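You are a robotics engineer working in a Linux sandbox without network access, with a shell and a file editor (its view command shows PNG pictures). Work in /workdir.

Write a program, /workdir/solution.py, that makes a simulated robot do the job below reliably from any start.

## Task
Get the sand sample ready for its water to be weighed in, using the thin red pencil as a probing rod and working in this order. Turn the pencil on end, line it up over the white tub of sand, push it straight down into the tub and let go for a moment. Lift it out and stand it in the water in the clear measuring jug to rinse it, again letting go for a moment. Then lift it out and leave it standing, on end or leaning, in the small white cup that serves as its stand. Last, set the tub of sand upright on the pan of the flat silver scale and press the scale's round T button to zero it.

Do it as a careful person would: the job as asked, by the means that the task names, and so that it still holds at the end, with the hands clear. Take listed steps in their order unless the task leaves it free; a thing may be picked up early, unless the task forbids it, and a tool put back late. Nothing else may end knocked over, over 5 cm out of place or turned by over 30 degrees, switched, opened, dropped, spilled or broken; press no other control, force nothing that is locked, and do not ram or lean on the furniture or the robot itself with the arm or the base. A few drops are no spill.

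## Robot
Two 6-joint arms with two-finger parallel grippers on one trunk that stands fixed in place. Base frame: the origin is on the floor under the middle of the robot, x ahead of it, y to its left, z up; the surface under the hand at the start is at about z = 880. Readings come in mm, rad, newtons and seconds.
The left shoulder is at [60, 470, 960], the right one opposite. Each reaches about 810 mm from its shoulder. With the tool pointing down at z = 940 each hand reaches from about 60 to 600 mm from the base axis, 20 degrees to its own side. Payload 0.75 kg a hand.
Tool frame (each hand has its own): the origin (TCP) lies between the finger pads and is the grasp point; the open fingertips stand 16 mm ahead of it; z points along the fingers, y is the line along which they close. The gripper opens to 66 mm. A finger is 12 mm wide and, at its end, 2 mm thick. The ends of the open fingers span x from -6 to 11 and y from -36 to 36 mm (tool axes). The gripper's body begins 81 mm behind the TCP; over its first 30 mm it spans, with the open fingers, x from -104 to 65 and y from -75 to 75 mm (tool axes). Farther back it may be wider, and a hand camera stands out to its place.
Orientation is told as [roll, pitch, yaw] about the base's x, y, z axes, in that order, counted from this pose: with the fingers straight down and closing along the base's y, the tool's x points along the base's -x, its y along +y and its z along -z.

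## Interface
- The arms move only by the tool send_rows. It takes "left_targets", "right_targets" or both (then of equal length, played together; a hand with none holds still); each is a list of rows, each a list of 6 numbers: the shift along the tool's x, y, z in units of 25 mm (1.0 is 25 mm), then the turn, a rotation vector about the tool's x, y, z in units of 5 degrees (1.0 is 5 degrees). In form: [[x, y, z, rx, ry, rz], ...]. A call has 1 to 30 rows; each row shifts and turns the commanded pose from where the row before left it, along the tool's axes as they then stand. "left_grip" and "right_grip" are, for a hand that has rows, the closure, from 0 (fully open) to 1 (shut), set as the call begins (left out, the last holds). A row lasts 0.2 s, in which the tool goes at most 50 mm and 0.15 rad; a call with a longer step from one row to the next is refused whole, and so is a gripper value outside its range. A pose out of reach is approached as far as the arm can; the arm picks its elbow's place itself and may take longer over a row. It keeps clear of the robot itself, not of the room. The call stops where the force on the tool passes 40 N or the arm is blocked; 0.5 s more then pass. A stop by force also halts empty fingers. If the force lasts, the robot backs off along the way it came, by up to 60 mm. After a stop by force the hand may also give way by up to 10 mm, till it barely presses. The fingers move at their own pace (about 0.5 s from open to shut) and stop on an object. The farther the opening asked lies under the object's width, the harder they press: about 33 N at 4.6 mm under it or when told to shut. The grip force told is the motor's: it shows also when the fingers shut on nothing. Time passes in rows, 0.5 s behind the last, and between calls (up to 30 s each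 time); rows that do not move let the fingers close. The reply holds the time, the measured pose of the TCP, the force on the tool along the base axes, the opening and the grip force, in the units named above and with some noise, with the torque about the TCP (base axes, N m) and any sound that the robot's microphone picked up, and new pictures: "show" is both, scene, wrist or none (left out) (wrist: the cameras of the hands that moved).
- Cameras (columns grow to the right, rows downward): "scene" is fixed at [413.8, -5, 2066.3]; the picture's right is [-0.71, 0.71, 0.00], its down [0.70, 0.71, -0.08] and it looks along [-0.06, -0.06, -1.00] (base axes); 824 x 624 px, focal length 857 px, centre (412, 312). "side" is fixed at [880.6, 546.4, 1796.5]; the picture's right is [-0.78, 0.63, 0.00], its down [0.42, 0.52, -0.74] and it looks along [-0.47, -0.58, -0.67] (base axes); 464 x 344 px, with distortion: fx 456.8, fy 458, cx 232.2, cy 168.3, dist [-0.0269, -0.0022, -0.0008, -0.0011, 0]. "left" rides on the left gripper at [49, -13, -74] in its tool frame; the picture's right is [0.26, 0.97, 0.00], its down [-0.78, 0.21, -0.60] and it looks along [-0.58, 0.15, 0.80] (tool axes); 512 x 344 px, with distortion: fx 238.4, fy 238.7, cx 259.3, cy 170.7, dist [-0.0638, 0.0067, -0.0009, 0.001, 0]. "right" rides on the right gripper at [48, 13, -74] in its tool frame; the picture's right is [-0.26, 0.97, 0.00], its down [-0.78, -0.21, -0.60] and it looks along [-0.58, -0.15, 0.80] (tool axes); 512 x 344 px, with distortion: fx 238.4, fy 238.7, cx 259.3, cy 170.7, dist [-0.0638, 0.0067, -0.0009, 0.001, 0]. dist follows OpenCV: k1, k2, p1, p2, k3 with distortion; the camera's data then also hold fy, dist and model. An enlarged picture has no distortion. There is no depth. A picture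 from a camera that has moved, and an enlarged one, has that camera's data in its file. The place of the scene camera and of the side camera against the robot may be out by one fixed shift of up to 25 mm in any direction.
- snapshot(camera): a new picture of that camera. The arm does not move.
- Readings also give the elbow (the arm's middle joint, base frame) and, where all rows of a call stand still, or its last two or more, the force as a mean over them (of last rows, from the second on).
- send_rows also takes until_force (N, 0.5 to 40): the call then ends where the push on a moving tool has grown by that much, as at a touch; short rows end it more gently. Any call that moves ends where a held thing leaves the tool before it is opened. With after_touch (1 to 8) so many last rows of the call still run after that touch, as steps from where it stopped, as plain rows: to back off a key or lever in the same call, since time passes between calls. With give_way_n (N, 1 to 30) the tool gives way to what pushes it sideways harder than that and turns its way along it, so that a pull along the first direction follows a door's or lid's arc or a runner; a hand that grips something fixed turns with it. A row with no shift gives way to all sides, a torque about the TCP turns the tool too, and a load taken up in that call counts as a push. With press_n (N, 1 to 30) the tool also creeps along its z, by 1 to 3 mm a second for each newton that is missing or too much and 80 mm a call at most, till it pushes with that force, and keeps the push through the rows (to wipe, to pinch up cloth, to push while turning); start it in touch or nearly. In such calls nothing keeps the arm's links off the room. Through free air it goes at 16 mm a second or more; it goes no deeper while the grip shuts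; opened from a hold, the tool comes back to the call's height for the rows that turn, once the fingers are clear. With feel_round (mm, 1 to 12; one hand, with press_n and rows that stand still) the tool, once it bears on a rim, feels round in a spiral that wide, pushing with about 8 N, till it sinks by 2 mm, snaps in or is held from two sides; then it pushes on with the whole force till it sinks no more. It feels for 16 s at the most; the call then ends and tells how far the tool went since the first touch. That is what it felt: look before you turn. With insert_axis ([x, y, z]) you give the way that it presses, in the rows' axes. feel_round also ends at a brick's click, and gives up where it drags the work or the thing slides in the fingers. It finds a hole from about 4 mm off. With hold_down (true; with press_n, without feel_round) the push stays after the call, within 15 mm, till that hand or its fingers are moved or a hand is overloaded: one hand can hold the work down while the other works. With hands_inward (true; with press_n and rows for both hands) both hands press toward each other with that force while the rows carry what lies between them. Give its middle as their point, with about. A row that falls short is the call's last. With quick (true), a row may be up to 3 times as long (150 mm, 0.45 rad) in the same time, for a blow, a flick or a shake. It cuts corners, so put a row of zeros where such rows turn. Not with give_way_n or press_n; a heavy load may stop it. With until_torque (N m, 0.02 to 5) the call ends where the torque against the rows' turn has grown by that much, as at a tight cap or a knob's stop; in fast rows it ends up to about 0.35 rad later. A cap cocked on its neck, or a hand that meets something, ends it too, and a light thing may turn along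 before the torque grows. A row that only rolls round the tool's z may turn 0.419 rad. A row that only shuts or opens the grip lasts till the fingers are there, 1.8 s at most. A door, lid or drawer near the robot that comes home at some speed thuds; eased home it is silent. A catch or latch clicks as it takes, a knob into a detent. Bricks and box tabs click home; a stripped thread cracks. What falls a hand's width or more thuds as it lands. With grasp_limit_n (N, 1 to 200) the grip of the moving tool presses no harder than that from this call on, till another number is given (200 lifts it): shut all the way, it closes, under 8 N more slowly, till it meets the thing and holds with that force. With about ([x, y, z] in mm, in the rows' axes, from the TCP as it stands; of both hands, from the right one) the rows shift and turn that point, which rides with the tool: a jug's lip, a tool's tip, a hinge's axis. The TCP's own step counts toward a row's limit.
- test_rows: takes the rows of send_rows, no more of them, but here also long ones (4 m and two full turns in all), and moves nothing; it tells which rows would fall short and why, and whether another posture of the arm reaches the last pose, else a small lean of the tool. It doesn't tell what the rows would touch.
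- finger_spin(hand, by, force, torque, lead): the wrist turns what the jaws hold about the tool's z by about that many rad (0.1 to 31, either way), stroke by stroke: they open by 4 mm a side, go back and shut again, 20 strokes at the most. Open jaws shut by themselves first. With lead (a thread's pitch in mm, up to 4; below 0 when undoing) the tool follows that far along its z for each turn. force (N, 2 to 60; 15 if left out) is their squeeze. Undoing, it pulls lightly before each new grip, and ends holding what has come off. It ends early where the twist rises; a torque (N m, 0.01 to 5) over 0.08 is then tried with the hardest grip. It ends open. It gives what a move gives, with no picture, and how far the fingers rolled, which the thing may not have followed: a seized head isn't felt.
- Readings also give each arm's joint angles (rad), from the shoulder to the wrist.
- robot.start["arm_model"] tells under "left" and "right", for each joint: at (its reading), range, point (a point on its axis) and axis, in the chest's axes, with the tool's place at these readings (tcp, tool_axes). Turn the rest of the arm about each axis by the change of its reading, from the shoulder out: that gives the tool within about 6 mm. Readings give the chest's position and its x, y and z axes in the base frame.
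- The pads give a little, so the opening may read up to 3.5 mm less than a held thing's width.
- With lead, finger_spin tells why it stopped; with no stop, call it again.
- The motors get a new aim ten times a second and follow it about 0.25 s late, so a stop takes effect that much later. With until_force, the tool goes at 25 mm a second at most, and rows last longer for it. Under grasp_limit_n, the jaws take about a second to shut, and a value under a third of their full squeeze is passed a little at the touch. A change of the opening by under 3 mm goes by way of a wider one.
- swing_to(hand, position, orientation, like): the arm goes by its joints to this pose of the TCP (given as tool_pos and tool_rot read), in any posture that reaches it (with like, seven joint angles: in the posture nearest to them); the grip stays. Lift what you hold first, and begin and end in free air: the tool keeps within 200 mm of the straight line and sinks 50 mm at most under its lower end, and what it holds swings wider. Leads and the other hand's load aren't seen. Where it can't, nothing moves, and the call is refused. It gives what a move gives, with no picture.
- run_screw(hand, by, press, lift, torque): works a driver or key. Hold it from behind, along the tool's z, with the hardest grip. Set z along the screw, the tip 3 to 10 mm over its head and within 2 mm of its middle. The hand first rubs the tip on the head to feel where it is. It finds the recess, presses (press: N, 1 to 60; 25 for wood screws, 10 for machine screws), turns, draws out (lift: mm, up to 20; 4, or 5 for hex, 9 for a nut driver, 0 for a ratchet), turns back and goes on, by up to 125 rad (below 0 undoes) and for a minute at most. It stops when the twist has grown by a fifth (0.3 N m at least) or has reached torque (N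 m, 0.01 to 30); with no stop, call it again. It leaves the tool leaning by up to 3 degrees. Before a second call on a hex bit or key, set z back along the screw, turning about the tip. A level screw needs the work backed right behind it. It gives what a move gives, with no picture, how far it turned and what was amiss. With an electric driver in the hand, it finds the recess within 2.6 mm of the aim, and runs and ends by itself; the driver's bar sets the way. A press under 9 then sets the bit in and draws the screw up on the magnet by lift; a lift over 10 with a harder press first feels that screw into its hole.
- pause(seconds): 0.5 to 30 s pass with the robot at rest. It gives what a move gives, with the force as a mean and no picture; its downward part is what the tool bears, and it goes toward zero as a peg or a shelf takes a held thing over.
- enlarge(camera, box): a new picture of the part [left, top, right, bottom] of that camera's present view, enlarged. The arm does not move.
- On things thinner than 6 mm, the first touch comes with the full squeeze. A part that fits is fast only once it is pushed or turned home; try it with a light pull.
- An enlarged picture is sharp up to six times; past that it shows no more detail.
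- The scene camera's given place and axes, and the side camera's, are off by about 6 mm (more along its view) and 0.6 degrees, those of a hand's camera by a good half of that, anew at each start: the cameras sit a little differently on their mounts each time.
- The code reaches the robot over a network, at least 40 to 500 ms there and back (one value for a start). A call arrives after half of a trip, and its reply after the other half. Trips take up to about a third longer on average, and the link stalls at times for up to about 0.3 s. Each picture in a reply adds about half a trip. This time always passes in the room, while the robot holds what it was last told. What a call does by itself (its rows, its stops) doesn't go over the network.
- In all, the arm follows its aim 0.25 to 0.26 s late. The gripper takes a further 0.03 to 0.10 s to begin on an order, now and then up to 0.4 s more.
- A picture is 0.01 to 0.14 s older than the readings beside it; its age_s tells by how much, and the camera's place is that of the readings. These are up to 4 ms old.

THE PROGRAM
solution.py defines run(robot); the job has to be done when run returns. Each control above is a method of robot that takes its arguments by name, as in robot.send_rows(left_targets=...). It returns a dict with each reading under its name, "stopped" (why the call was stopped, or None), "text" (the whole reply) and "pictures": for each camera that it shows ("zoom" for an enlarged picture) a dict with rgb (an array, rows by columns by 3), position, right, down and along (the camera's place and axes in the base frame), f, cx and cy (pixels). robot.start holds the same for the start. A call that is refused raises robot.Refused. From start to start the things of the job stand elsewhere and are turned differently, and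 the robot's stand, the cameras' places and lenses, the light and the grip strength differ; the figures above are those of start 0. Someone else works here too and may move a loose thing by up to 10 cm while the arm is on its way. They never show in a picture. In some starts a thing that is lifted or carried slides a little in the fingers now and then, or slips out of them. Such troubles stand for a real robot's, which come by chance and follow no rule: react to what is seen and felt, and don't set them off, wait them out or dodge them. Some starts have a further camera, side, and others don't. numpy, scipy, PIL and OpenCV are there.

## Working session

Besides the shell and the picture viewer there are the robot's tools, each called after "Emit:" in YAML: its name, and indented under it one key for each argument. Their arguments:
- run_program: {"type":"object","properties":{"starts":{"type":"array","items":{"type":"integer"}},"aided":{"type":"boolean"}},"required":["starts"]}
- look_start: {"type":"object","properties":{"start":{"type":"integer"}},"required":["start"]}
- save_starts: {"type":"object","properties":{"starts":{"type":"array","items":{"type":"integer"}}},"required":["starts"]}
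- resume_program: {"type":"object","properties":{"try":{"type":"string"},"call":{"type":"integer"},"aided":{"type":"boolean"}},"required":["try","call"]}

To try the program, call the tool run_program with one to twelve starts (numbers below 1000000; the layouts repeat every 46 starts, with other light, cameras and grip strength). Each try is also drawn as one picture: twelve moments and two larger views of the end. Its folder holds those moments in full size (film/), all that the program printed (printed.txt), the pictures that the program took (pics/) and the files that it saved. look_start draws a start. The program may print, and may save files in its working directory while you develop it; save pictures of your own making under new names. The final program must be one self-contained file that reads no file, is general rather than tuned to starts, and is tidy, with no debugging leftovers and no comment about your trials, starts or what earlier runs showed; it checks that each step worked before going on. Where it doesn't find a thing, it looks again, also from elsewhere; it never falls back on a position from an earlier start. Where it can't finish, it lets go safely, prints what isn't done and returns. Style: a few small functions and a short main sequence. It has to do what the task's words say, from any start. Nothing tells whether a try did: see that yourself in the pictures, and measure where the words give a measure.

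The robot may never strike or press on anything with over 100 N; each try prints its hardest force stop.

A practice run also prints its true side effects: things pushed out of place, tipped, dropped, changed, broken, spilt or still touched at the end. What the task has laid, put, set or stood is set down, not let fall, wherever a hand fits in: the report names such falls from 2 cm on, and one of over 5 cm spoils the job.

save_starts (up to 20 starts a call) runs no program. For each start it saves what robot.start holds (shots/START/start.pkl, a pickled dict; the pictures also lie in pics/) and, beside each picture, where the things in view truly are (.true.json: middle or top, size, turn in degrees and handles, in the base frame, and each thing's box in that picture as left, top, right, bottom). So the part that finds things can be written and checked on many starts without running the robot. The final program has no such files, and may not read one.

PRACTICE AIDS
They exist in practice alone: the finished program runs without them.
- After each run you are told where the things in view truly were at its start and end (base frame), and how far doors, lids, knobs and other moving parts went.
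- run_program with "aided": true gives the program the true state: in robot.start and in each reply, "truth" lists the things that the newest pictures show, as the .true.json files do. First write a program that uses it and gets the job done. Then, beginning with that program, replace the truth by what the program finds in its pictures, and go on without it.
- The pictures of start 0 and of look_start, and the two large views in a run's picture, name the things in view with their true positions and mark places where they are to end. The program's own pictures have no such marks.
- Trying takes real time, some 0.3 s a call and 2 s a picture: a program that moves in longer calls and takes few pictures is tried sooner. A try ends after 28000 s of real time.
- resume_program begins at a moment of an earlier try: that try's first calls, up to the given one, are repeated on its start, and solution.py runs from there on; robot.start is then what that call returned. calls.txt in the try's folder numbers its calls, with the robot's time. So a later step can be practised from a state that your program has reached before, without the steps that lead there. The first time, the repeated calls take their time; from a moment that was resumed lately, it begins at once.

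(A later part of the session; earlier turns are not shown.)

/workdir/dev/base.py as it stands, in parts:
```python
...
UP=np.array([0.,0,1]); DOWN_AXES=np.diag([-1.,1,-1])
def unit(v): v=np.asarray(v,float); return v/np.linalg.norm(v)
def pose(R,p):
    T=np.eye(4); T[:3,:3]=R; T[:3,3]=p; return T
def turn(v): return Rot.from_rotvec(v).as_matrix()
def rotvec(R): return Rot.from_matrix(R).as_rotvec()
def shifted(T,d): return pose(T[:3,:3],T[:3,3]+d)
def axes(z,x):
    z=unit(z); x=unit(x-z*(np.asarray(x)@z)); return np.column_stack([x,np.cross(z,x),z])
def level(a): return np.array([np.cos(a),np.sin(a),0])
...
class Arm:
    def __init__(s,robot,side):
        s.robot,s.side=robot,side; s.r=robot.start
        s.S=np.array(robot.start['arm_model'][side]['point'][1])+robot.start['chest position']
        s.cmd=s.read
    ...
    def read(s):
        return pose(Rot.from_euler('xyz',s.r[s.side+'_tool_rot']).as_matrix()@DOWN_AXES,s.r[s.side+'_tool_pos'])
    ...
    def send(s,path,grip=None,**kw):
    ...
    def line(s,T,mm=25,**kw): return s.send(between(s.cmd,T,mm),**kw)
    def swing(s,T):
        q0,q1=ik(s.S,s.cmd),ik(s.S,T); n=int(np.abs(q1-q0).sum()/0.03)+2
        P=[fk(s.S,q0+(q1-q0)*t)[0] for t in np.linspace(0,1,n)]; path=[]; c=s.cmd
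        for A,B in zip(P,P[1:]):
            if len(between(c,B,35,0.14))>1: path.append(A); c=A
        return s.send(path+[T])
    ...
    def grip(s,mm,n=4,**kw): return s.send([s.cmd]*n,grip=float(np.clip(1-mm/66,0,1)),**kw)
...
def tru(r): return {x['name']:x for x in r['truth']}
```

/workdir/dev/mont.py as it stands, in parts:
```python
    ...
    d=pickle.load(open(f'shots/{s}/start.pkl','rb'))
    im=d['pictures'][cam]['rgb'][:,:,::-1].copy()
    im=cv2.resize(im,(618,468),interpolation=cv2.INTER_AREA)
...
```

Emit:
run_program:
  starts: [1,47,93]
  aided: true

```text
start 1: the program ran to its end; ended at 50 s after 28 calls; force stops 0; side effects: none; picture: runs/005_start1/film.png
truly, at the start (base frame, mm): pencil middle [401.0, 220.0, 884.0], turned 76.0 degrees; sand tub middle [422.0, -81.0, 923.0], turned -57.0 degrees; measuring jug middle [615.0, 214.0, 952.0], turned -4.0 degrees; dosing cup middle [565.0, 56.0, 923.0], turned 68.0 degrees; kitchen scale pan top [678.0, -147.0, 898.0], turned -90.0 degrees; kitchen scale tare button middle [573.0, -212.0, 899.0], slid to -0.0 (shut 0.0, open 2.0); mixer switch middle [616.0, 410.0, 1157.0], turned to -60.0 degrees (shut -60.0, open 60.0); marker pen middle [380.0, -247.0, 889.0], turned -90.0 degrees; gauging trowel middle [380.0, -805.0, 908.0], turned -90.0 degrees; belt start button middle [604.0, -606.0, 943.0], slid to -0.0 (shut 0.0, open 4.0); belt stop button middle [604.0, -672.0, 943.0], slid to -0.0 (shut 0.0, open 4.0); mixer paddle middle [690.0, 410.0, 977.0], turned to -0.0 degrees (shut 0.0, open 360.0); mixing bowl middle [690.0, 410.0, 965.0], turned -90.0 degrees; belt direction switch middle [667.0, -606.0, 944.0], turned to -35.0 degrees (shut -35.0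, open 35.0)
truly, at the end (base frame, mm): pencil middle [401.0, 220.0, 884.0], turned 76.0 degrees; sand tub middle [422.0, -81.0, 923.0], turned -57.0 degrees; measuring jug middle [615.0, 214.0, 952.0], turned -4.0 degrees; dosing cup middle [565.0, 56.0, 923.0], turned 68.0 degrees; kitchen scale pan top [678.0, -147.0, 898.0], turned -90.0 degrees; kitchen scale tare button middle [573.0, -212.0, 899.0], slid to -0.0 (shut 0.0, open 2.0); mixer switch middle [616.0, 410.0, 1157.0], turned to -60.0 degrees (shut -60.0, open 60.0); marker pen middle [380.0, -247.0, 889.0], turned -90.0 degrees; mixer paddle middle [690.0, 410.0, 977.0], turned to -0.0 degrees (shut 0.0, open 360.0); gauging trowel middle [380.0, -805.0, 908.0], turned -90.0 degrees; mixing bowl middle [690.0, 410.0, 965.0], turned -90.0 degrees; belt start button middle [604.0, -606.0, 943.0], slid to -0.0 (shut 0.0, open 4.0); belt stop button middle [604.0, -672.0, 943.0], slid to -0.0 (shut 0.0, open 4.0); belt direction switch middle [667.0, -606.0, 944.0], turned to -35.0 degrees (shut -35.0, open 35.0)
truly, parts that move: kitchen scale tare button slides from 0 (shut) to 2 (open) mm: -0 at the start, -0 to -0 on the way, -0 at the end; mixer switch turns from -60 (shut) to 60 (open) degrees: -60 at the start, -60 to -60 on the way, -60 at the end; belt start button slides from 0 (shut) to 4 (open) mm: -0 at the start, -0 to -0 on the way, -0 at the end; belt stop button slides from 0 (shut) to 4 (open) mm: -0 at the start, -0 to -0 on the way, -0 at the end; mixer paddle turns from 0 (shut) to 360 (open) degrees: -0 at the start, -0 to -0 on the way, -0 at the end; belt direction switch turns from -35 (shut) to 35 (open) degrees: -35 at the start, -35 to -35 on the way, -35 at the end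; mixer head slides from 0 (shut) to 170 (open) mm: 0 at the start, 0 to 0 on the way, 0 at the end; plasticiser pump slides from 0 (shut) to 13 (open) mm: -0 at the start, -0 to -0 on the way, -0 at the end
[ 2.50785837e-03 -1.71262592e+00 -3.21392913e-01 -1.06748776e-03
  1.89918757e+00 -1.83639281e-03] [-0.002, -0.337, 0.0, 1.587, 0.002, 1.901, 0.002]
[-37. -78.  -4.  -0.  94.   0.]
   [-1.4  3.4  0. ] [0.6 0.3 0.4] [37.  1.  0. 85. -0. 95.  0.] [-9.9, 9.5, -5.7]
[-43. -71.   9.   0.  81. -60.]
   [1.  0.2 2.8] [ 0.2 -0.3  0.1] [43.  8.  0. 91. -0. 81. 60.] [2.8, -1.3, 6.8]
[-40. -67.  -3.  -0.  93.  60.]
   [-2.   0.4 -2.3] [0.5 0.  0.2] [ 41.  12.   0.  75.  -0.  93. -59.] [-5.6, 4.4, -1.6]
[-42. -64.  -5.   0.  95. 150.]
   [-0.6  1.6 -1.6] [0.5 0.  0.2] [  42.   14.    0.   71.   -0.   95. -150.] [-8.7, 8.8, -4.9]
[-43. -56.  10.   0.  80. 150.]
   [1.8 1.  2.9] [ 0.2 -0.3  0.1] [  43.   23.    0.   77.   -0.   80. -150.] [2.2, -1.4, 6.1]
[-48. -76.  -3.  13.  66. 152.]
   [  2.7  -2.6 -13.4] [1.7 1.2 0.5] [  49.    5.    0.   83.  -14.   67. -152.] [10.6, -10.7, 3.7]
[-60. -57.  -6.  26.  52. 146.]
   [-0.9  1.5 -5.1] [1.2 0.4 0.2] [  60.   23.    0.   61.  -26.   53. -146.] [-9.4, 18.5, -8.2]
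[-63. -63.  15.  97.  29.  77.]
   [  3.8  -4.6 -21.5] [2.2 0.8 0.2] [ 63.  18.   0.  89. -96.  29. -78.] [9.0, -18.5, 0.3]
[-40. -70.  -0.  29.  47. 141.]
   [  2.   -3.9 -21.9] [1.8 1.5 0. ] [  40.   10.    0.   82.  -30.   47. -140.] [2.0, -3.3, -5.9]
[-46. -52.  -4.  36.  42. 138.]
   [-1.   1.6 -5. ] [0.8 0.8 0.1] [  46.   27.    0.   60.  -35.   43. -138.] [-15.2, 16.7, -7.3]
[-48. -76.  -3.  13.  66. 152.]
   [  3.3  -3.3 -12.7] [1.3 0.7 0.2] [  49.    5.    0.   84.  -14.   66. -152.] [12.6, -13.7, 5.9]
[-37. -78.  -4.  -0.  94.   0.]
   [ 3.2 -3.3 -8.4] [ 1.2  0.4 -0.4] [38.  3.  0. 85. -1. 94.  0.] [12.7, -9.7, 4.0]

start 47: the program ran to its end; ended at 44 s after 28 calls; force stops 0; side effects: none; picture: runs/005_start47/film.png
truly, at the start (base frame, mm): pencil middle [401.0, 220.0, 884.0], turned 76.0 degrees; sand tub middle [422.0, -81.0, 923.0], turned -57.0 degrees; measuring jug middle [615.0, 214.0, 952.0], turned -4.0 degrees; dosing cup middle [565.0, 56.0, 923.0], turned 68.0 degrees; kitchen scale pan top [678.0, -147.0, 898.0], turned -90.0 degrees; kitchen scale tare button middle [573.0, -212.0, 899.0], slid to -0.0 (shut 0.0, open 2.0); mixer switch middle [616.0, 410.0, 1157.0], turned to -60.0 degrees (shut -60.0, open 60.0); marker pen middle [380.0, -247.0, 889.0], turned -90.0 degrees; gauging trowel middle [380.0, -805.0, 908.0], turned -90.0 degrees; belt start button middle [604.0, -606.0, 943.0], slid to -0.0 (shut 0.0, open 4.0); belt stop button middle [604.0, -672.0, 943.0], slid to -0.0 (shut 0.0, open 4.0); mixer paddle middle [690.0, 410.0, 977.0], turned to -0.0 degrees (shut 0.0, open 360.0); mixing bowl middle [690.0, 410.0, 965.0], turned -90.0 degrees; belt direction switch middle [667.0, -606.0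, 944.0], turned to -35.0 degrees (shut -35.0, open 35.0)
truly, at the end (base frame, mm): pencil middle [401.0, 220.0, 884.0], turned 76.0 degrees; sand tub middle [422.0, -81.0, 923.0], turned -57.0 degrees; measuring jug middle [615.0, 214.0, 952.0], turned -4.0 degrees; dosing cup middle [565.0, 56.0, 923.0], turned 68.0 degrees; kitchen scale pan top [678.0, -147.0, 898.0], turned -90.0 degrees; kitchen scale tare button middle [573.0, -212.0, 899.0], slid to -0.0 (shut 0.0, open 2.0); mixer switch middle [616.0, 410.0, 1157.0], turned to -60.0 degrees (shut -60.0, open 60.0); marker pen middle [380.0, -247.0, 889.0], turned -90.0 degrees; mixer paddle middle [690.0, 410.0, 977.0], turned to -0.0 degrees (shut 0.0, open 360.0); gauging trowel middle [380.0, -805.0, 908.0], turned -90.0 degrees; mixing bowl middle [690.0, 410.0, 965.0], turned -90.0 degrees; belt start button middle [604.0, -606.0, 943.0], slid to -0.0 (shut 0.0, open 4.0); belt stop button middle [604.0, -672.0, 943.0], slid to -0.0 (shut 0.0, open 4.0); belt direction switch middle [667.0, -606.0, 944.0], turned to -35.0 degrees (shut -35.0, open 35.0)
truly, parts that move: kitchen scale tare button slides from 0 (shut) to 2 (open) mm: -0 at the start, -0 to -0 on the way, -0 at the end; mixer switch turns from -60 (shut) to 60 (open) degrees: -60 at the start, -60 to -60 on the way, -60 at the end; belt start button slides from 0 (shut) to 4 (open) mm: -0 at the start, -0 to -0 on the way, -0 at the end; belt stop button slides from 0 (shut) to 4 (open) mm: -0 at the start, -0 to -0 on the way, -0 at the end; mixer paddle turns from 0 (shut) to 360 (open) degrees: -0 at the start, -0 to -0 on the way, -0 at the end; belt direction switch turns from -35 (shut) to 35 (open) degrees: -35 at the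 start, -35 to -35 on the way, -35 at the end; mixer head slides from 0 (shut) to 170 (open) mm: 0 at the start, 0 to 0 on the way, 0 at the end; plasticiser pump slides from 0 (shut) to 13 (open) mm: -0 at the start, -0 to -0 on the way, -0 at the end
[ 1.67561916e-03 -1.71179254e+00 -3.20903115e-01 -2.12659467e-03
  1.90069609e+00 -2.01323733e-03] [-0.002, -0.337, 0.0, 1.587, 0.002, 1.902, 0.002]
[-37. -78.  -4.   0.  94.  -0.]
   [-2.3  1.5 -0.9] [0.6 0.3 0.2] [37.  1.  0. 85. -0. 94.  0.] [-11.2, 10.3, -7.7]
[-43. -71.   9.   0.  81. -60.]
   [2.  0.3 1.2] [ 0.2 -0.6 -0. ] [43.  8.  0. 91. -1. 81. 60.] [3.6, -2.1, 6.7]
[-40. -67.  -3.  -0.  93.  60.]
   [-1.8  1.  -1.8] [ 0.5 -0.2  0.1] [ 40.  11.   0.  76.  -1.  93. -60.] [-14.3, 11.1, -9.0]
[-42. -64.  -5.   0.  95. 150.]
   [-0.2  2.8 -2.5] [0.7 0.1 0.5] [  42.   14.    0.   71.   -1.   95. -150.] [-12.2, 13.0, -8.3]
[-43. -56.  10.   0.  80. 150.]
   [3.  2.  1.4] [ 0.2 -0.3  0.3] [  43.   23.    0.   77.   -0.   80. -150.] [3.7, -2.5, 6.5]
[-49. -76.  -3.  13.  66. 152.]
   [  3.5  -2.4 -13.7] [1.7 1.3 0.3] [  48.    5.    0.   83.  -14.   67. -152.] [11.9, -12.9, 5.5]
[-60. -56.  -6.  25.  52. 146.]
   [ 0.   2.2 -6.8] [1.1 0.2 0.1] [  60.   22.    0.   62.  -26.   52. -146.] [-9.0, 17.7, -7.2]
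[-63. -63.  15.  97.  29.  77.]
   [  3.4  -4.5 -23. ] [2.1 0.8 0.2] [ 63.  18.   0.  89. -97.  29. -77.] [9.6, -18.2, -2.3]
[-40. -70.  -0.  29.  47. 141.]
   [  2.7  -2.8 -23.9] [ 2.   1.9 -0. ] [  40.   11.    0.   82.  -29.   47. -141.] [-0.8, -0.3, -9.6]
[-46. -52.  -4.  36.  42. 138.]
   [-1.6  3.7 -6.8] [1.1 0.5 0.5] [  46.   26.    0.   61.  -36.   43. -137.] [-15.9, 17.8, -7.8]
[-49. -76.  -3.  13.  66. 152.]
   [  4.3  -3.1 -13.4] [1.5 0.7 0.4] [  49.    5.    0.   84.  -14.   66. -152.] [10.3, -10.7, 4.1]
[-37. -78.  -4.   0.  94.  -0.]
   [ 3.8 -2.9 -9. ] [ 1.1  0.6 -0.4] [37.  3.  0. 85. -1. 94. -0.] [10.4, -9.7, 4.1]

start 93: the program ran to its end; ended at 45 s after 28 calls; force stops 0; side effects: none; picture: runs/005_start93/film.png
truly, at the start (base frame, mm): pencil middle [401.0, 220.0, 884.0], turned 76.0 degrees; sand tub middle [422.0, -81.0, 923.0], turned -57.0 degrees; measuring jug middle [615.0, 214.0, 952.0], turned -4.0 degrees; dosing cup middle [565.0, 56.0, 923.0], turned 68.0 degrees; kitchen scale pan top [678.0, -147.0, 898.0], turned -90.0 degrees; kitchen scale tare button middle [573.0, -212.0, 899.0], slid to -0.0 (shut 0.0, open 2.0); mixer switch middle [616.0, 410.0, 1157.0], turned to -60.0 degrees (shut -60.0, open 60.0); marker pen middle [380.0, -247.0, 889.0], turned -90.0 degrees; gauging trowel middle [380.0, -805.0, 908.0], turned -90.0 degrees; belt start button middle [604.0, -606.0, 943.0], slid to -0.0 (shut 0.0, open 4.0); belt stop button middle [604.0, -672.0, 943.0], slid to -0.0 (shut 0.0, open 4.0); mixer paddle middle [690.0, 410.0, 977.0], turned to -0.0 degrees (shut 0.0, open 360.0); mixing bowl middle [690.0, 410.0, 965.0], turned -90.0 degrees; belt direction switch middle [667.0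, -606.0, 944.0], turned to -35.0 degrees (shut -35.0, open 35.0)
truly, at the end (base frame, mm): pencil middle [401.0, 220.0, 884.0], turned 76.0 degrees; sand tub middle [422.0, -81.0, 923.0], turned -57.0 degrees; measuring jug middle [615.0, 214.0, 952.0], turned -4.0 degrees; dosing cup middle [565.0, 56.0, 923.0], turned 68.0 degrees; kitchen scale pan top [678.0, -147.0, 898.0], turned -90.0 degrees; kitchen scale tare button middle [573.0, -212.0, 899.0], slid to -0.0 (shut 0.0, open 2.0); marker pen middle [380.0, -247.0, 889.0], turned -90.0 degrees; mixer paddle middle [690.0, 410.0, 977.0], turned to -0.0 degrees (shut 0.0, open 360.0); gauging trowel middle [380.0, -805.0, 908.0], turned -90.0 degrees; mixing bowl middle [690.0, 410.0, 965.0], turned -90.0 degrees; belt start button middle [604.0, -606.0, 943.0], slid to -0.0 (shut 0.0, open 4.0); belt stop button middle [604.0, -672.0, 943.0], slid to -0.0 (shut 0.0, open 4.0); belt direction switch middle [667.0, -606.0, 944.0], turned to -35.0 degrees (shut -35.0, open 35.0)
truly, parts that move: kitchen scale tare button slides from 0 (shut) to 2 (open) mm: -0 at the start, -0 to -0 on the way, -0 at the end; mixer switch turns from -60 (shut) to 60 (open) degrees: -60 at the start, -60 to -60 on the way, -60 at the end; belt start button slides from 0 (shut) to 4 (open) mm: -0 at the start, -0 to -0 on the way, -0 at the end; belt stop button slides from 0 (shut) to 4 (open) mm: -0 at the start, -0 to -0 on the way, -0 at the end; mixer paddle turns from 0 (shut) to 360 (open) degrees: -0 at the start, -0 to -0 on the way, -0 at the end; belt direction switch turns from -35 (shut) to 35 (open) degrees: -35 at the start, -35 to -35 on the way, -35 at the end; mixer head slides from 0 (shut) to 170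 (open) mm: 0 at the start, 0 to 0 on the way, 0 at the end; plasticiser pump slides from 0 (shut) to 13 (open) mm: -0 at the start, -0 to -0 on the way, -0 at the end
[ 0.00209766 -1.71200364 -0.3212863  -0.00213237  1.90107811 -0.00259381] [-0.002, -0.337, 0.0, 1.587, 0.002, 1.902, 0.002]
[-37. -78.  -4.   0.  94.  -0.]
   [-1.8  4.2 -0.4] [0.6 0.4 0.1] [37.  1.  0. 85. -0. 94. -0.] [-8.4, 7.3, -5.8]
[-43. -71.   9.   0.  81. -60.]
   [1.5 1.9 4. ] [ 0.3 -0.5 -0.2] [43.  8.  0. 91. -0. 81. 60.] [2.7, -0.2, 6.7]
[-40. -67.  -3.  -0.  93.  60.]
   [-0.5  0.9 -1.3] [ 0.5 -0.1  0.1] [ 40.  12.   0.  75.  -0.  94. -60.] [-14.6, 11.4, -8.4]
[-42. -64.  -5.   0.  95. 150.]
   [ 0.2  2.8 -1.1] [ 0.6 -0.1  0.5] [  42.   14.    0.   71.   -1.   95. -150.] [-13.3, 12.8, -9.0]
[-43. -56.  10.   0.  80. 150.]
   [0.7 2.5 1. ] [ 0.3 -0.6  0.1] [  43.   22.    0.   78.   -1.   79. -150.] [2.8, -2.6, 6.5]
[-49. -76.  -3.  13.  66. 152.]
   [  1.4  -0.2 -12.3] [1.3 1.  0.2] [  48.    4.    0.   84.  -14.   66. -152.] [12.9, -14.5, 6.9]
[-60. -56.  -6.  25.  52. 146.]
   [ 0.7  3.1 -7.4] [1.1 0.2 0.2] [  60.   22.    0.   62.  -26.   52. -146.] [-9.9, 18.6, -8.4]
[-63. -63.  15.  97.  29.  77.]
   [  3.   -3.4 -22.4] [2.2 0.6 0.3] [ 63.  18.   0.  89. -97.  29. -77.] [9.2, -18.2, -0.5]
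[-40. -70.  -0.  29.  47. 141.]
   [  2.6  -3.6 -22.6] [ 1.9  1.8 -0.2] [  40.   11.    0.   82.  -29.   47. -141.] [-0.5, -0.8, -10.1]
[-46. -52.  -4.  36.  42. 138.]
   [ 3.4  1.2 -4.5] [0.7 0.4 0.2] [  46.   28.    0.   59.  -35.   43. -139.] [-11.0, 12.5, -4.3]
[-49. -76.  -3.  13.  66. 152.]
   [  3.5  -1.7 -15.2] [1.5 0.8 0.2] [  48.    5.    0.   84.  -14.   66. -152.] [8.0, -8.2, 0.9]
[-37. -78.  -4.   0.  94.  -0.]
   [ 3.4 -3.5 -8.7] [ 1.   0.4 -0.6] [38.  3.  0. 85. -1. 94. -0.] [12.9, -9.9, 4.5]
```

```bash
cd /workdir; ls runs/005_start1 runs/005_start1/pics | tr '\n' ' '; cat > dev/grid.py <<'E'
import sys,cv2,numpy as np
out,cols,w=sys.argv[1],int(sys.argv[2]),int(sys.argv[3])
ims=[]
for f in sys.argv[4:]:
    im=cv2.imread(f); h=int(w*0.757); s=min(w/im.shape[1],h/im.shape[0])
    im=cv2.resize(im,None,fx=s,fy=s,interpolation=cv2.INTER_AREA if s<1 else cv2.INTER_CUBIC)
    c=np.zeros((h,w,3),np.uint8); c[:im.shape[0],:im.shape[1]]=im[:h,:w]
    p=f.split('/'); cv2.putText(c,(p[1][-9:]+' ' if len(p)>2 else '')+p[-1][:-4],(3,14),0,0.45,(0,255,255),1); ims.append(c)
while len(ims)%cols: ims.append(ims[0]*0)
cv2.imwrite(out,np.vstack([np.hstack(ims[i:i+cols]) for i in range(0,len(ims),cols)]))
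E
python3 dev/grid.py dev/a.png 3 512 $(ls runs/005_start1/pics/*left.png | tail -12 | head -9)
```

```text
runs/005_start1: calls.txt film film.png log.pkl pics printed.txt solution.py  runs/005_start1/pics: 000_left.json 000_left.png 000_right.json 000_right.png 000_scene.json 000_scene.png 000_side.json 000_side.png 001_zoom.json 001_zoom.png 002_zoom.json 002_zoom.png 003_zoom.json 003_zoom.png 004_zoom.json 004_zoom.png 006_left.json 006_left.png 009_left.json 009_left.png 012_left.json 012_left.png 015_left.json 015_left.png 017_left.json 017_left.png 020_left.json 020_left.png 022_left.json 022_left.png 025_left.json 025_left.png 027_left.json 027_left.png 030_left.json 030_left.png 032_left.json 032_left.png 035_left.json 035_left.png 
```

View /workdir/dev/a.png

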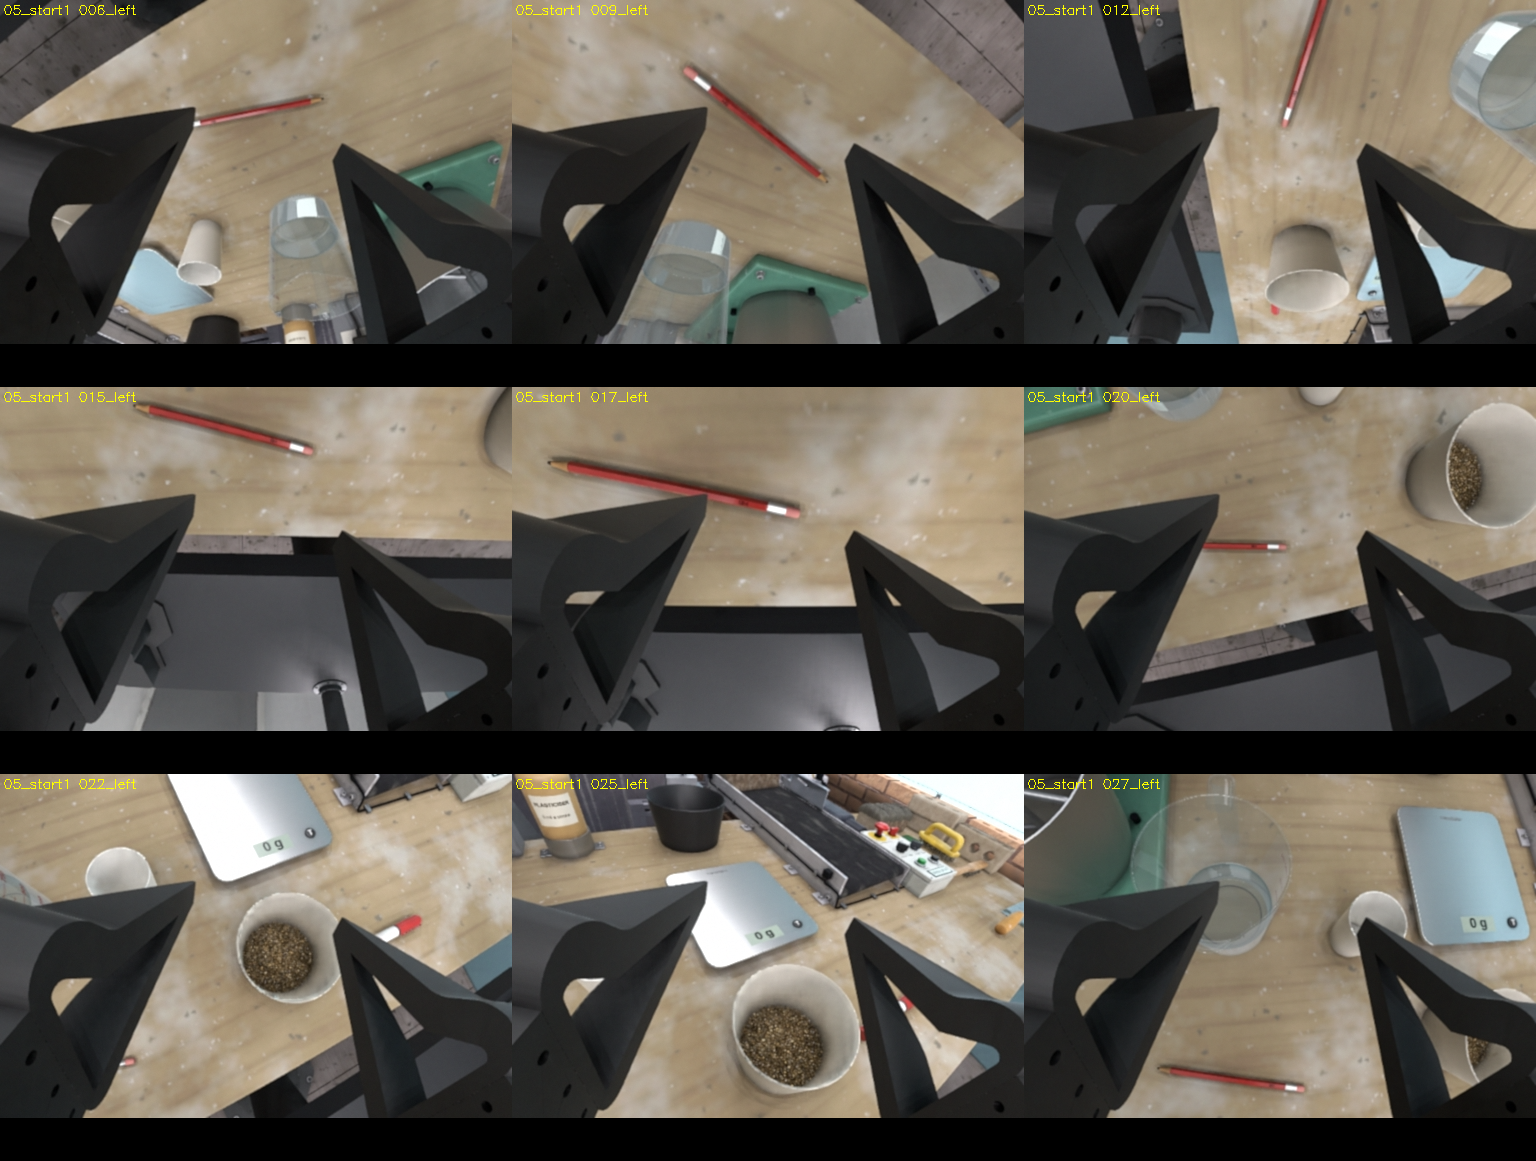

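```bash
cd /workdir; cat > dev/loc0.py <<'E'
import sys; sys.path.insert(0,'dev')
from base import *
from scipy.optimize import least_squares
np.set_printoptions(suppress=True,precision=1,linewidth=160)
def project(p,P):
    d=np.asarray(P,float)-p['position']; z=np.maximum(d@p['along'],1e-3)
    x,y=d@p['right']/z,d@p['down']/z
    if 'dist' in p:
        k1,k2,p1,p2,k3=p['dist']; r=np.minimum(x*x+y*y,3); g=1+r*(k1+r*(k2+r*k3))
        x,y=x*g+2*p1*x*y+p2*(r+2*x*x),y*g+p1*(r+2*y*y)+2*p2*x*y
    return np.stack([p['cx']+p['f']*x,p['cy']+p.get('fy',p['f'])*y],-1)
def warp(p,P,im=None):
    u=np.clip(project(p,P),-1e4,1e4).astype(np.float32)-0.5
    return cv2.remap(p['rgb'] if im is None else im,u[...,0],u[...,1],cv2.INTER_LINEAR)
gx,gy=np.meshgrid(np.arange(150,900.),np.arange(-450,550.))
G=np.dstack([gx,gy,gx*0+880])
def wood(im):
    f=im.astype(np.float32)+1
    return (f[...,0]>f[...,2]*0.98)&(f[...,0]<f[...,1]*1.35)&(f.mean(-1)>70)
def detail(im):
    g=np.log(im.astype(np.float32).mean(-1)+5); m=cv2.erode(wood(im).astype(np.uint8),np.ones((5,5))).astype(np.float32)
    b=lambda s:cv2.GaussianBlur(g*m,(0,0),s)/(cv2.GaussianBlur(m,(0,0),s)+1e-4)
    return np.clip((b(1.2)-b(5))*m,-.06,.06),m
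def moved(p,x,c):
    R=turn(x[3:]/200); q=dict(p)
    for k in('right','down','along'): q[k]=R@p[k]
    q['position']=c+R@(p['position']-c)+x[:3]; return q
def locate(p,M,c):
    x=np.zeros(6)
    for S,W in((40,24),(12,20),(5,16)):
        q=moved(p,x,c); D,m=detail(warp(q,G)); A=[];B=[]
        near=np.linalg.norm(G-q['position'],axis=-1)<520
        for i in range(70,D.shape[0]-70,22):
            for j in range(70,D.shape[1]-70,22):
                if not near[i,j] or m[i-W:i+W,j-W:j+W].mean()<.7: continue
                r=cv2.matchTemplate(M[i-W-S:i+W+S,j-W-S:j+W+S],D[i-W:i+W,j-W:j+W],cv2.TM_CCOEFF_NORMED)
                _,v,_,(a,b)=cv2.minMaxLoc(r)
                if v<.4 or not(0<a<2*S and 0<b<2*S): continue
                sub=lambda l,m_,r_:0.5*(l-r_)/(l-2*m_+r_)
                A.append(G[i,j]); B.append(G[i,j]+[a-S+sub(*r[b,a-1:a+2]),b-S+sub(*r[b-1:b+2,a]),0])
        if len(A)<6: return None
        u=project(q,np.array(A)); B=np.array(B)
        for sc in(10,3,1): x=least_squares(lambda x:np.r_[(project(moved(p,x,c),B)-u).ravel(),x*0.02],x,loss='cauchy',f_scale=sc).x
        e=np.linalg.norm(project(moved(p,x,c),B)-u,axis=1)
    return x,len(e),(e<1.5).sum(),np.median(e)
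if __name__=='__main__':
  for run in sys.argv[1:]:
    L=pickle.load(open(run+'/log.pkl','rb'))
    im=np.max([warp(l['pictures']['zoom'],G) for l in L[1:5]],0)
    M,_=detail(im)
    cv2.imwrite('dev/b.png',np.hstack([im[...,::-1],cv2.cvtColor((M*2000+128).astype(np.uint8),8)]))
    print(run)
    for l in L[5:]:
        p=l['pictures']['left']; c=np.array(l['left_tool_pos']); o=locate(p,M,c)
        if o is None: print('none'); continue
        R=Rot.from_euler('xyz',l['left_tool_rot']).as_matrix()@DOWN_AXES
        x=o[0]; print(c.round(),'dp',x[:3],'rot',np.degrees(x[3:]/200),'tool',np.degrees(R.T@x[3:]/200),'dp tool',R.T@x[:3],o[1],o[2],round(o[3],2))
E
time python3 dev/loc0.py runs/005_start1 runs/005_start47 runs/005_start93
```

```text
runs/005_start1
[ 349.  253. 1080.] dp [ -3.7 -27.1   2.3] rot [ 1.  -0.7 -2.1] tool [-1.2 -0.   2.1] dp tool [-13.3 -23.9  -2.6] 195 186 0.19
[ 351.  200. 1003.] dp [ -0.1 -29.7   2.3] rot [ 1.1 -0.8 -2.3] tool [-0.8 -1.1  2.3] dp tool [  8.8 -28.4  -2.4] 135 128 0.24
[ 378.  200. 1058.] dp [ -2.9 -21.7   2.6] rot [ 0.8 -0.8 -2.1] tool [-0.7  0.9  2.1] dp tool [-21.9   0.9  -2.8] 175 166 0.16
[ 379.  182. 1058.] dp [  4.6 -21.1   2.4] rot [ 0.7 -0.6 -2. ] tool [0.8 0.5 2. ] dp tool [ 8.9 19.7 -2.5] 116 111 0.18
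[402. 151. 963.] dp [  4.9 -20.9   3. ] rot [ 0.8 -0.5 -2.3] tool [0.9 0.3 2.3] dp tool [ 9.5 19.2 -3. ] 72 60 0.35
[ 403.  147. 1087.] dp [  3.3 -22.    3.8] rot [ 1.8 -1.  -1.9] tool [0.9 0.3 2.7] dp tool [12.2 18.9  1.8] 177 169 0.2
[ 419.  -18. 1115.] dp [  2.2 -21.5   3.3] rot [ 2.1 -1.9 -1.4] tool [0.8 0.4 3. ] dp tool [11.7 16.7  8. ] 216 206 0.15
[ 424.  -25. 1098.] dp [ -1.5 -22.7   3.2] rot [ 2.9 -2.  -0.8] tool [-0.   0.1  3.6] dp tool [ 5.9 19.7 10.2] 58 49 0.49
[ 522.  176. 1098.] dp [ -0.8 -21.3   4.6] rot [ 2.4 -1.  -1.5] tool [0.6 0.5 2.9] dp tool [ 6.3 20.8 -0.6] 217 197 0.2
[ 559.   62. 1115.] dp [ -0.6 -20.7   4.2] rot [ 2.6 -1.4 -1.1] tool [0.5 0.4 3.1] dp tool [ 7.  19.7  3.2] 148 138 0.19
[ 403.  147. 1087.] dp [  3.4 -22.    3.8] rot [ 1.8 -1.  -1.9] tool [0.9 0.3 2.7] dp tool [12.3 18.9  2. ] 177 162 0.21
[ 353.  247. 1072.] dp [ -3.7 -27.1   2.4] rot [ 0.9 -0.7 -2.1] tool [-1.2 -0.   2.1] dp tool [-13.5 -23.7  -2.9] 191 183 0.18
runs/005_start47
[ 348.  252. 1079.] dp [-5.6 -2.4  2.3] rot [ 0.8 -0.6 -2.5] tool [-1.1 -0.   2.5] dp tool [ 3.  -5.3 -2.3] 206 198 0.18
[ 352.  200. 1001.] dp [-5.7 -3.9  1.7] rot [ 1.  -1.  -2.7] tool [-0.6 -1.2  2.7] dp tool [ 6.5 -2.1 -1.8] 156 138 0.28
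[ 378.  201. 1058.] dp [-4.  -0.9  1.7] rot [ 0.8 -0.4 -2.5] tool [-0.3  0.9  2.5] dp tool [-1.6 -3.8 -1.8] 172 161 0.19
[ 380.  183. 1058.] dp [-1.7 -3.7  2.1] rot [ 1.4 -0.5 -2.5] tool [1.4 0.3 2.5] dp tool [-0.9  4.  -2.1] 120 116 0.16
[403. 152. 961.] dp [-1.9 -2.9  1.8] rot [ 1.4 -0.4 -2.8] tool [1.4 0.1 2.8] dp tool [-1.2  3.3 -1.8] 69 57 0.33
[ 404.  148. 1086.] dp [-4.2 -4.   3. ] rot [ 2.3 -1.1 -2.2] tool [1.3 0.2 3.1] dp tool [-0.6  5.2 -3.9] 189 173 0.23
[ 420.  -18. 1113.] dp [-6.3 -4.2  2. ] rot [ 2.6 -1.9 -1.6] tool [0.9 0.1 3.5] dp tool [-0.4  7.  -3.6] 261 249 0.15
[ 423.  -24. 1097.] dp [-9.9 -5.6  2.1] rot [ 3.2 -2.  -0.9] tool [-0.1 -0.1  3.9] dp tool [ 1.2 10.1 -5.6] 72 58 0.51
[ 523.  177. 1096.] dp [-5.8 -4.7  3.8] rot [ 2.9 -0.9 -1.8] tool [0.7 0.3 3.4] dp tool [-0.2  5.8 -6.1] 223 204 0.22
[ 558.   64. 1113.] dp [-7.5 -4.9  3. ] rot [ 3.1 -1.3 -1.3] tool [0.6 0.3 3.6] dp tool [-0.2  7.  -6.4] 175 161 0.25
[ 404.  147. 1087.] dp [-4.  -4.1  3.3] rot [ 2.3 -1.1 -2.1] tool [1.2 0.2 3.1] dp tool [-0.2  5.3 -3.9] 187 167 0.25
[ 354.  247. 1071.] dp [-5.2 -2.6  2.4] rot [ 0.8 -0.6 -2.5] tool [-1.1 -0.   2.5] dp tool [ 2.6 -5.2 -2.4] 209 200 0.19
runs/005_start93
[ 348.  254. 1080.] dp [-22.5  -4.8   0.8] rot [ 0.8 -0.4 -2.4] tool [-0.9  0.2  2.4] dp tool [ 15.1 -17.4  -0.7] 214 204 0.26
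[ 352.  202. 1004.] dp [-22.9  -7.    1.2] rot [ 0.8 -0.4 -2.6] tool [-0.6 -0.6  2.6] dp tool [23.9 -0.1 -1.4] 153 134 0.32
[ 380.  201. 1059.] dp [-20.1  -3.2   0.8] rot [ 1.  -0.5 -2.4] tool [-0.4  1.1  2.4] dp tool [ -6.7 -19.2  -0.9] 179 164 0.24
[ 380.  183. 1059.] dp [-16.6  -7.2   0.8] rot [ 0.9 -0.5 -2.4] tool [1.  0.3 2.4] dp tool [-14.8  10.4  -1. ] 124 115 0.17
[401. 152. 961.] dp [-17.3  -6.5   1.4] rot [ 1.  -0.6 -2.7] tool [1.  0.4 2.7] dp tool [-15.3  10.2  -1.6] 72 61 0.29
[ 401.  150. 1088.] dp [-19.   -7.6   2.3] rot [ 1.7 -1.1 -2.1] tool [0.7 0.3 2.8] dp tool [-11.5  14.4  -9.2] 194 172 0.31
[ 421.  -17. 1113.] dp [-21.8  -7.4   2.4] rot [ 2.  -1.8 -1.6] tool [0.5 0.4 3.1] dp tool [ -7.2  18.1 -12.4] 219 207 0.22
[ 423.  -23. 1098.] dp [-26.   -8.1   2.4] rot [ 2.5 -2.  -1. ] tool [-0.3  0.3  3.3] dp tool [ -0.6  21.1 -17.5] 60 52 0.35
[ 523.  176. 1097.] dp [-22.1  -8.2   3. ] rot [ 2.4 -1.1 -1.9] tool [0.3 0.6 3.1] dp tool [-10.8  12.7 -16.9] 215 204 0.29
[ 563.   61. 1116.] dp [-23.3  -8.    2.5] rot [ 2.5 -1.3 -1.4] tool [0.2 0.4 3.1] dp tool [ -7.6  15.2 -18. ] 182 161 0.32
[ 404.  148. 1085.] dp [-19.   -7.7   2.4] rot [ 1.8 -1.1 -2.2] tool [0.8 0.3 2.9] dp tool [-11.4  14.5  -9.3] 194 175 0.32
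[ 353.  246. 1071.] dp [-22.5  -4.5   0.8] rot [ 0.8 -0.4 -2.4] tool [-0.9  0.2  2.4] dp tool [ 15.  -17.3  -0.7] 220 209 0.25
real	0m18.662s
user	0m17.094s
sys	0m1.649s
```

View /workdir/dev/b.png

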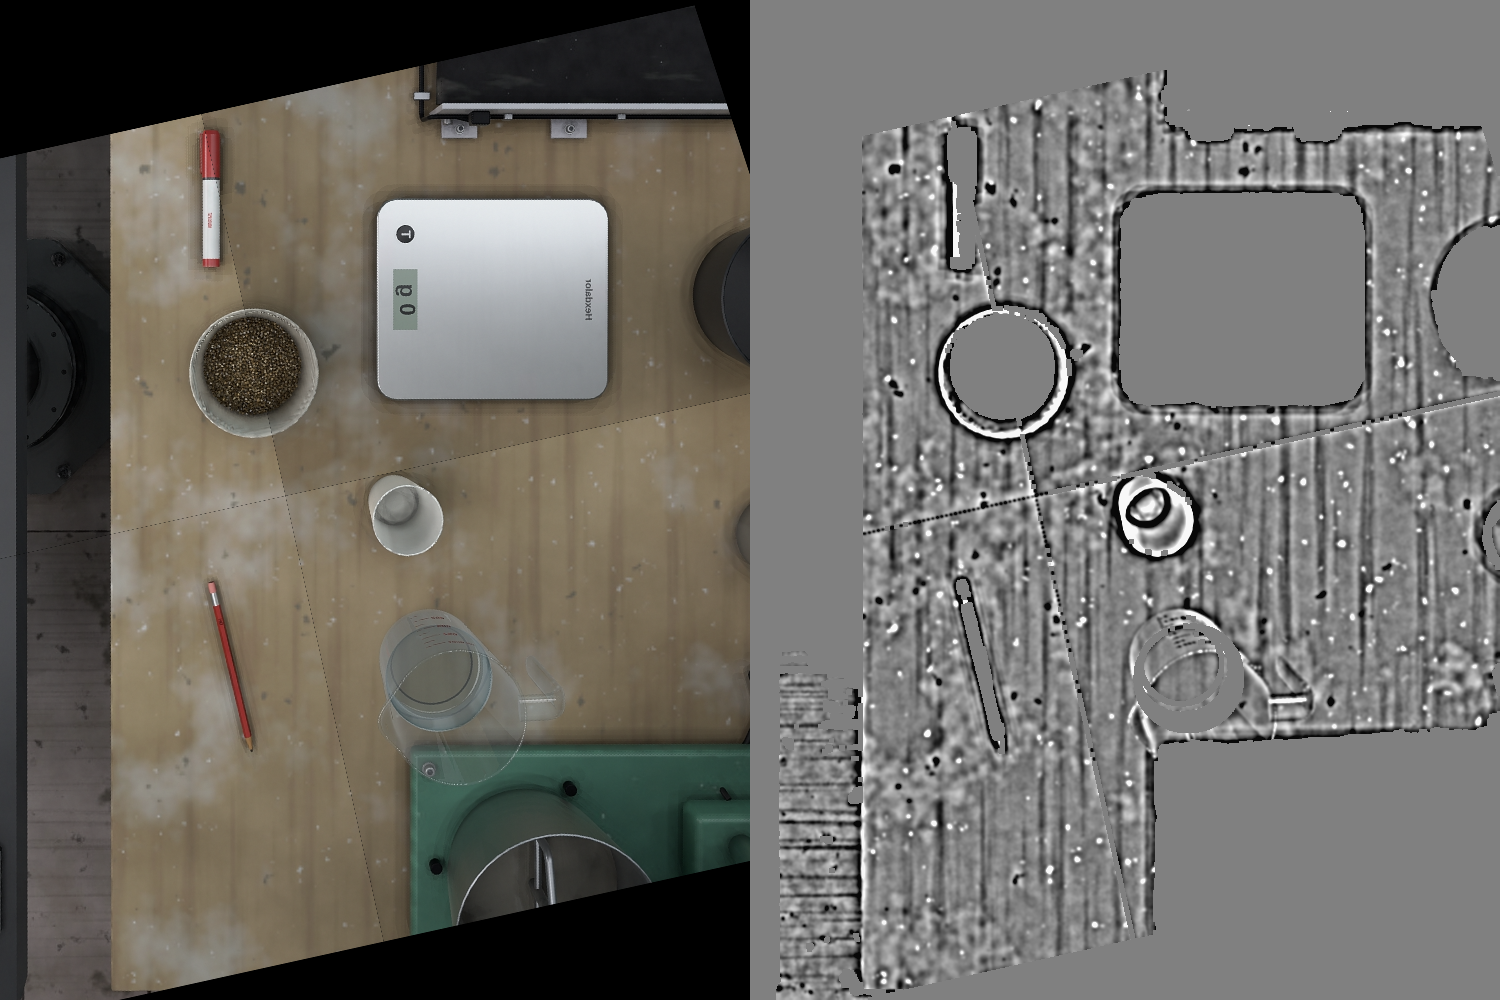

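```bash
cd /workdir; python3 - <<'E'
s=open('dev/loc0.py').read()
s=s[s.index('from scipy.optimize'):s.index("if __name__")]
open('dev/loc.py','w').write(s+'''
OUT=open('out.txt','w')
def say(*a): print(*a,file=OUT,flush=True)
class Hand(Arm):
    dp=np.zeros(3); dR=np.eye(3)
    @property
    def true(s): T=s.read; return pose(T[:3,:3]@s.dR,T[:3,3]+s.dp)
    def toread(s,T): return pose(T[:3,:3]@s.dR.T,T[:3,3]-s.dp)
    def look(s):
        s.send([s.cmd]*2,show='wrist'); T=s.read
        o=locate(s.r['pictures'][s.side],s.M,T[:3,3])
        if o is None or o[2]<15: say('no fix',o); return
        x=o[0]; s.dp=x[:3]-s.shift; s.dR=T[:3,:3].T@turn(x[3:]/200)@T[:3,:3]
        say('fix',s.dp,np.degrees(rotvec(s.dR)),o[2])
    def settle(s,T,tol=1.5,n=5):
        G=s.toread(T)
        for i in range(n):
            e=G[:3,3]-s.read[:3,3]; w=G[:3,:3]@s.read[:3,:3].T
            if np.linalg.norm(e)<tol: break
            s.line(pose(w@s.cmd[:3,:3],s.cmd[:3,3]+e))
        say('settled',i,G[:3,3]-s.read[:3,3],'cmd-read',s.cmd[:3,3]-s.read[:3,3])
    def go(s,T,mm=15,**k): s.line(s.toread(T),mm); s.settle(T,**k)
def setup(robot,side):
    A=Hand(robot,side); t=tru(robot.start)
    Zs=[robot.enlarge(camera='scene',box=b)['pictures']['zoom'] for b in([0,0,420,318],[404,0,824,318],[0,306,420,624],[404,306,824,624])]
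    im=np.max([warp(z,G) for z in Zs],0); A.M,_=detail(im)
    b=np.array(t['kitchen scale tare button']['centre'])+[0,0,2]
    gx,gy=np.meshgrid(np.arange(-45,46.),np.arange(-45,46.)); P=b+np.dstack([gx,gy,gx*0])
    g=warp(robot.start['pictures']['scene'],P).mean(-1).astype(np.float32)
    k=np.hypot(gx,gy)[30:61,30:61]; k=(k>9).astype(np.float32)
    _,_,_,l=cv2.minMaxLoc(cv2.matchTemplate(g,k,cv2.TM_CCOEFF_NORMED)); A.shift=np.array([l[0]-30,l[1]-30,0.]); say('shift',A.shift)
    return A,t
def pen(r,tag=''):
    p=tru(r).get('pencil')
    say(tag,r['clock'],p and (p['centre'],p['yaw'],p['tilt'],p['foot_top_z']),r['left_gripper_width'])
def hold(A,tip,d,az,alpha,g):
    f=level(az); n=unit(f-d*(f@d)); z=d*np.cos(alpha)+n*np.sin(alpha)
    return pose(axes(z,-d),tip-d*g)
''')
E
cat > dev/exp2.py <<'E'
def run(robot):
    A,t=setup(robot,'left'); p=t['pencil']; d=level(np.radians(p['yaw'])); al=np.radians(60); g=158
    tip=np.array(p['centre'])+d*86
    z=d*np.cos(al)-UP*np.sin(al); T=pose(axes(z,-d),tip-d*g); T[2,3]=880+18
    A.swing(shifted(T,UP*130)); A.look(); A.go(shifted(T,UP*40)); A.look(); A.grip(30); A.go(T,mm=8); A.look()
    A.grip(0,show='both'); pen(A.r,'gripped')
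    A.line(shifted(A.cmd,UP*200),show='both'); pen(A.r,'lifted')
    c=np.array(t['sand tub']['centre']); c[2]=880; az=np.arctan2(c[1]-A.S[1],c[0]-A.S[0])+np.radians(15)
    H=lambda h:hold(A,c+UP*h,-UP,az,al,g)
    A.swing(A.toread(H(130))); A.look(); A.go(H(110)); A.look(); pen(A.r,'above')
    A.go(H(20)); A.look(); pen(A.r,'in'); say(A.r['left_wrist_force'])
    for i in range(8):
        A.line(shifted(A.cmd,-UP*4),show='wrist' if i%2 else 'none'); say(A.true[:3,3],A.r['left_wrist_force'],A.r['left_wrist_torque']); pen(A.r,'push')
    A.grip(66,n=1,show='both'); pen(A.r,'open')
    for i in range(3): A.send([A.cmd]*3,show='both'); pen(A.r,'wait')
E
cat dev/base.py dev/loc.py dev/exp2.py > solution.py
```

```text
(no output)
```

Emit:
run_program:
  starts: [1]
  aided: true

```text
start 1: the program ran to its end; ended at 72 s after 48 calls; force stops 1, the hardest at 40 N; side effects: none; picture: runs/006_start1/film.png
truly, at the start (base frame, mm): pencil middle [401.0, 220.0, 884.0], turned 76.0 degrees; sand tub middle [422.0, -81.0, 923.0], turned -57.0 degrees; measuring jug middle [615.0, 214.0, 952.0], turned -4.0 degrees; dosing cup middle [565.0, 56.0, 923.0], turned 68.0 degrees; kitchen scale pan top [678.0, -147.0, 898.0], turned -90.0 degrees; kitchen scale tare button middle [573.0, -212.0, 899.0], slid to -0.0 (shut 0.0, open 2.0); mixer switch middle [616.0, 410.0, 1157.0], turned to -60.0 degrees (shut -60.0, open 60.0); marker pen middle [380.0, -247.0, 889.0], turned -90.0 degrees; gauging trowel middle [380.0, -805.0, 908.0], turned -90.0 degrees; belt start button middle [604.0, -606.0, 943.0], slid to -0.0 (shut 0.0, open 4.0); belt stop button middle [604.0, -672.0, 943.0], slid to -0.0 (shut 0.0, open 4.0); mixer paddle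 middle [690.0, 410.0, 977.0], turned to -0.0 degrees (shut 0.0, open 360.0); mixing bowl middle [690.0, 410.0, 965.0], turned -90.0 degrees; belt direction switch middle [667.0, -606.0, 944.0], turned to -35.0 degrees (shut -35.0, open 35.0)
truly, at the end (base frame, mm): pencil middle [397.0, 221.0, 884.0], turned 74.0 degrees; sand tub middle [422.0, -81.0, 923.0], turned -57.0 degrees; measuring jug middle [615.0, 214.0, 952.0], turned -4.0 degrees; dosing cup middle [565.0, 56.0, 923.0], turned 68.0 degrees; kitchen scale pan top [678.0, -147.0, 898.0], turned -90.0 degrees; kitchen scale tare button middle [573.0, -212.0, 899.0], slid to -0.0 (shut 0.0, open 2.0); marker pen middle [380.0, -247.0, 889.0], turned -90.0 degrees; kitchen scale middle [660.0, -147.0, 889.0], turned -90.0 degrees; gauging trowel middle [380.0, -805.0, 908.0], turned -90.0 degrees; belt start button middle [604.0, -606.0, 943.0], slid to -0.0 (shut 0.0, open 4.0); belt stop button middle [604.0, -672.0, 943.0], slid to -0.0 (shut 0.0, open 4.0); belt direction switch middle [667.0, -606.0, 944.0], turned to -35.0 degrees (shut -35.0, open 35.0)
truly, parts that move: kitchen scale tare button slides from 0 (shut) to 2 (open) mm: -0 at the start, -0 to -0 on the way, -0 at the end; mixer switch turns from -60 (shut) to 60 (open) degrees: -60 at the start, -60 to -60 on the way, -60 at the end; belt start button slides from 0 (shut) to 4 (open) mm: -0 at the start, -0 to -0 on the way, -0 at the end; belt stop button slides from 0 (shut) to 4 (open) mm: -0 at the start, -0 to -0 on the way, -0 at the end; mixer paddle turns from 0 (shut) to 360 (open) degrees: -0 at the start, -0 to -0 on the way, -0 at the end; belt direction switch turns from -35 (shut) to 35 (open) degrees: -35 at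 the start, -35 to -35 on the way, -35 at the end
STOP stopped in row 1 (left hand): the force on the tool passed its limit at 40 N (the readings are from after the stop); the commanded pose is now the measured one
```

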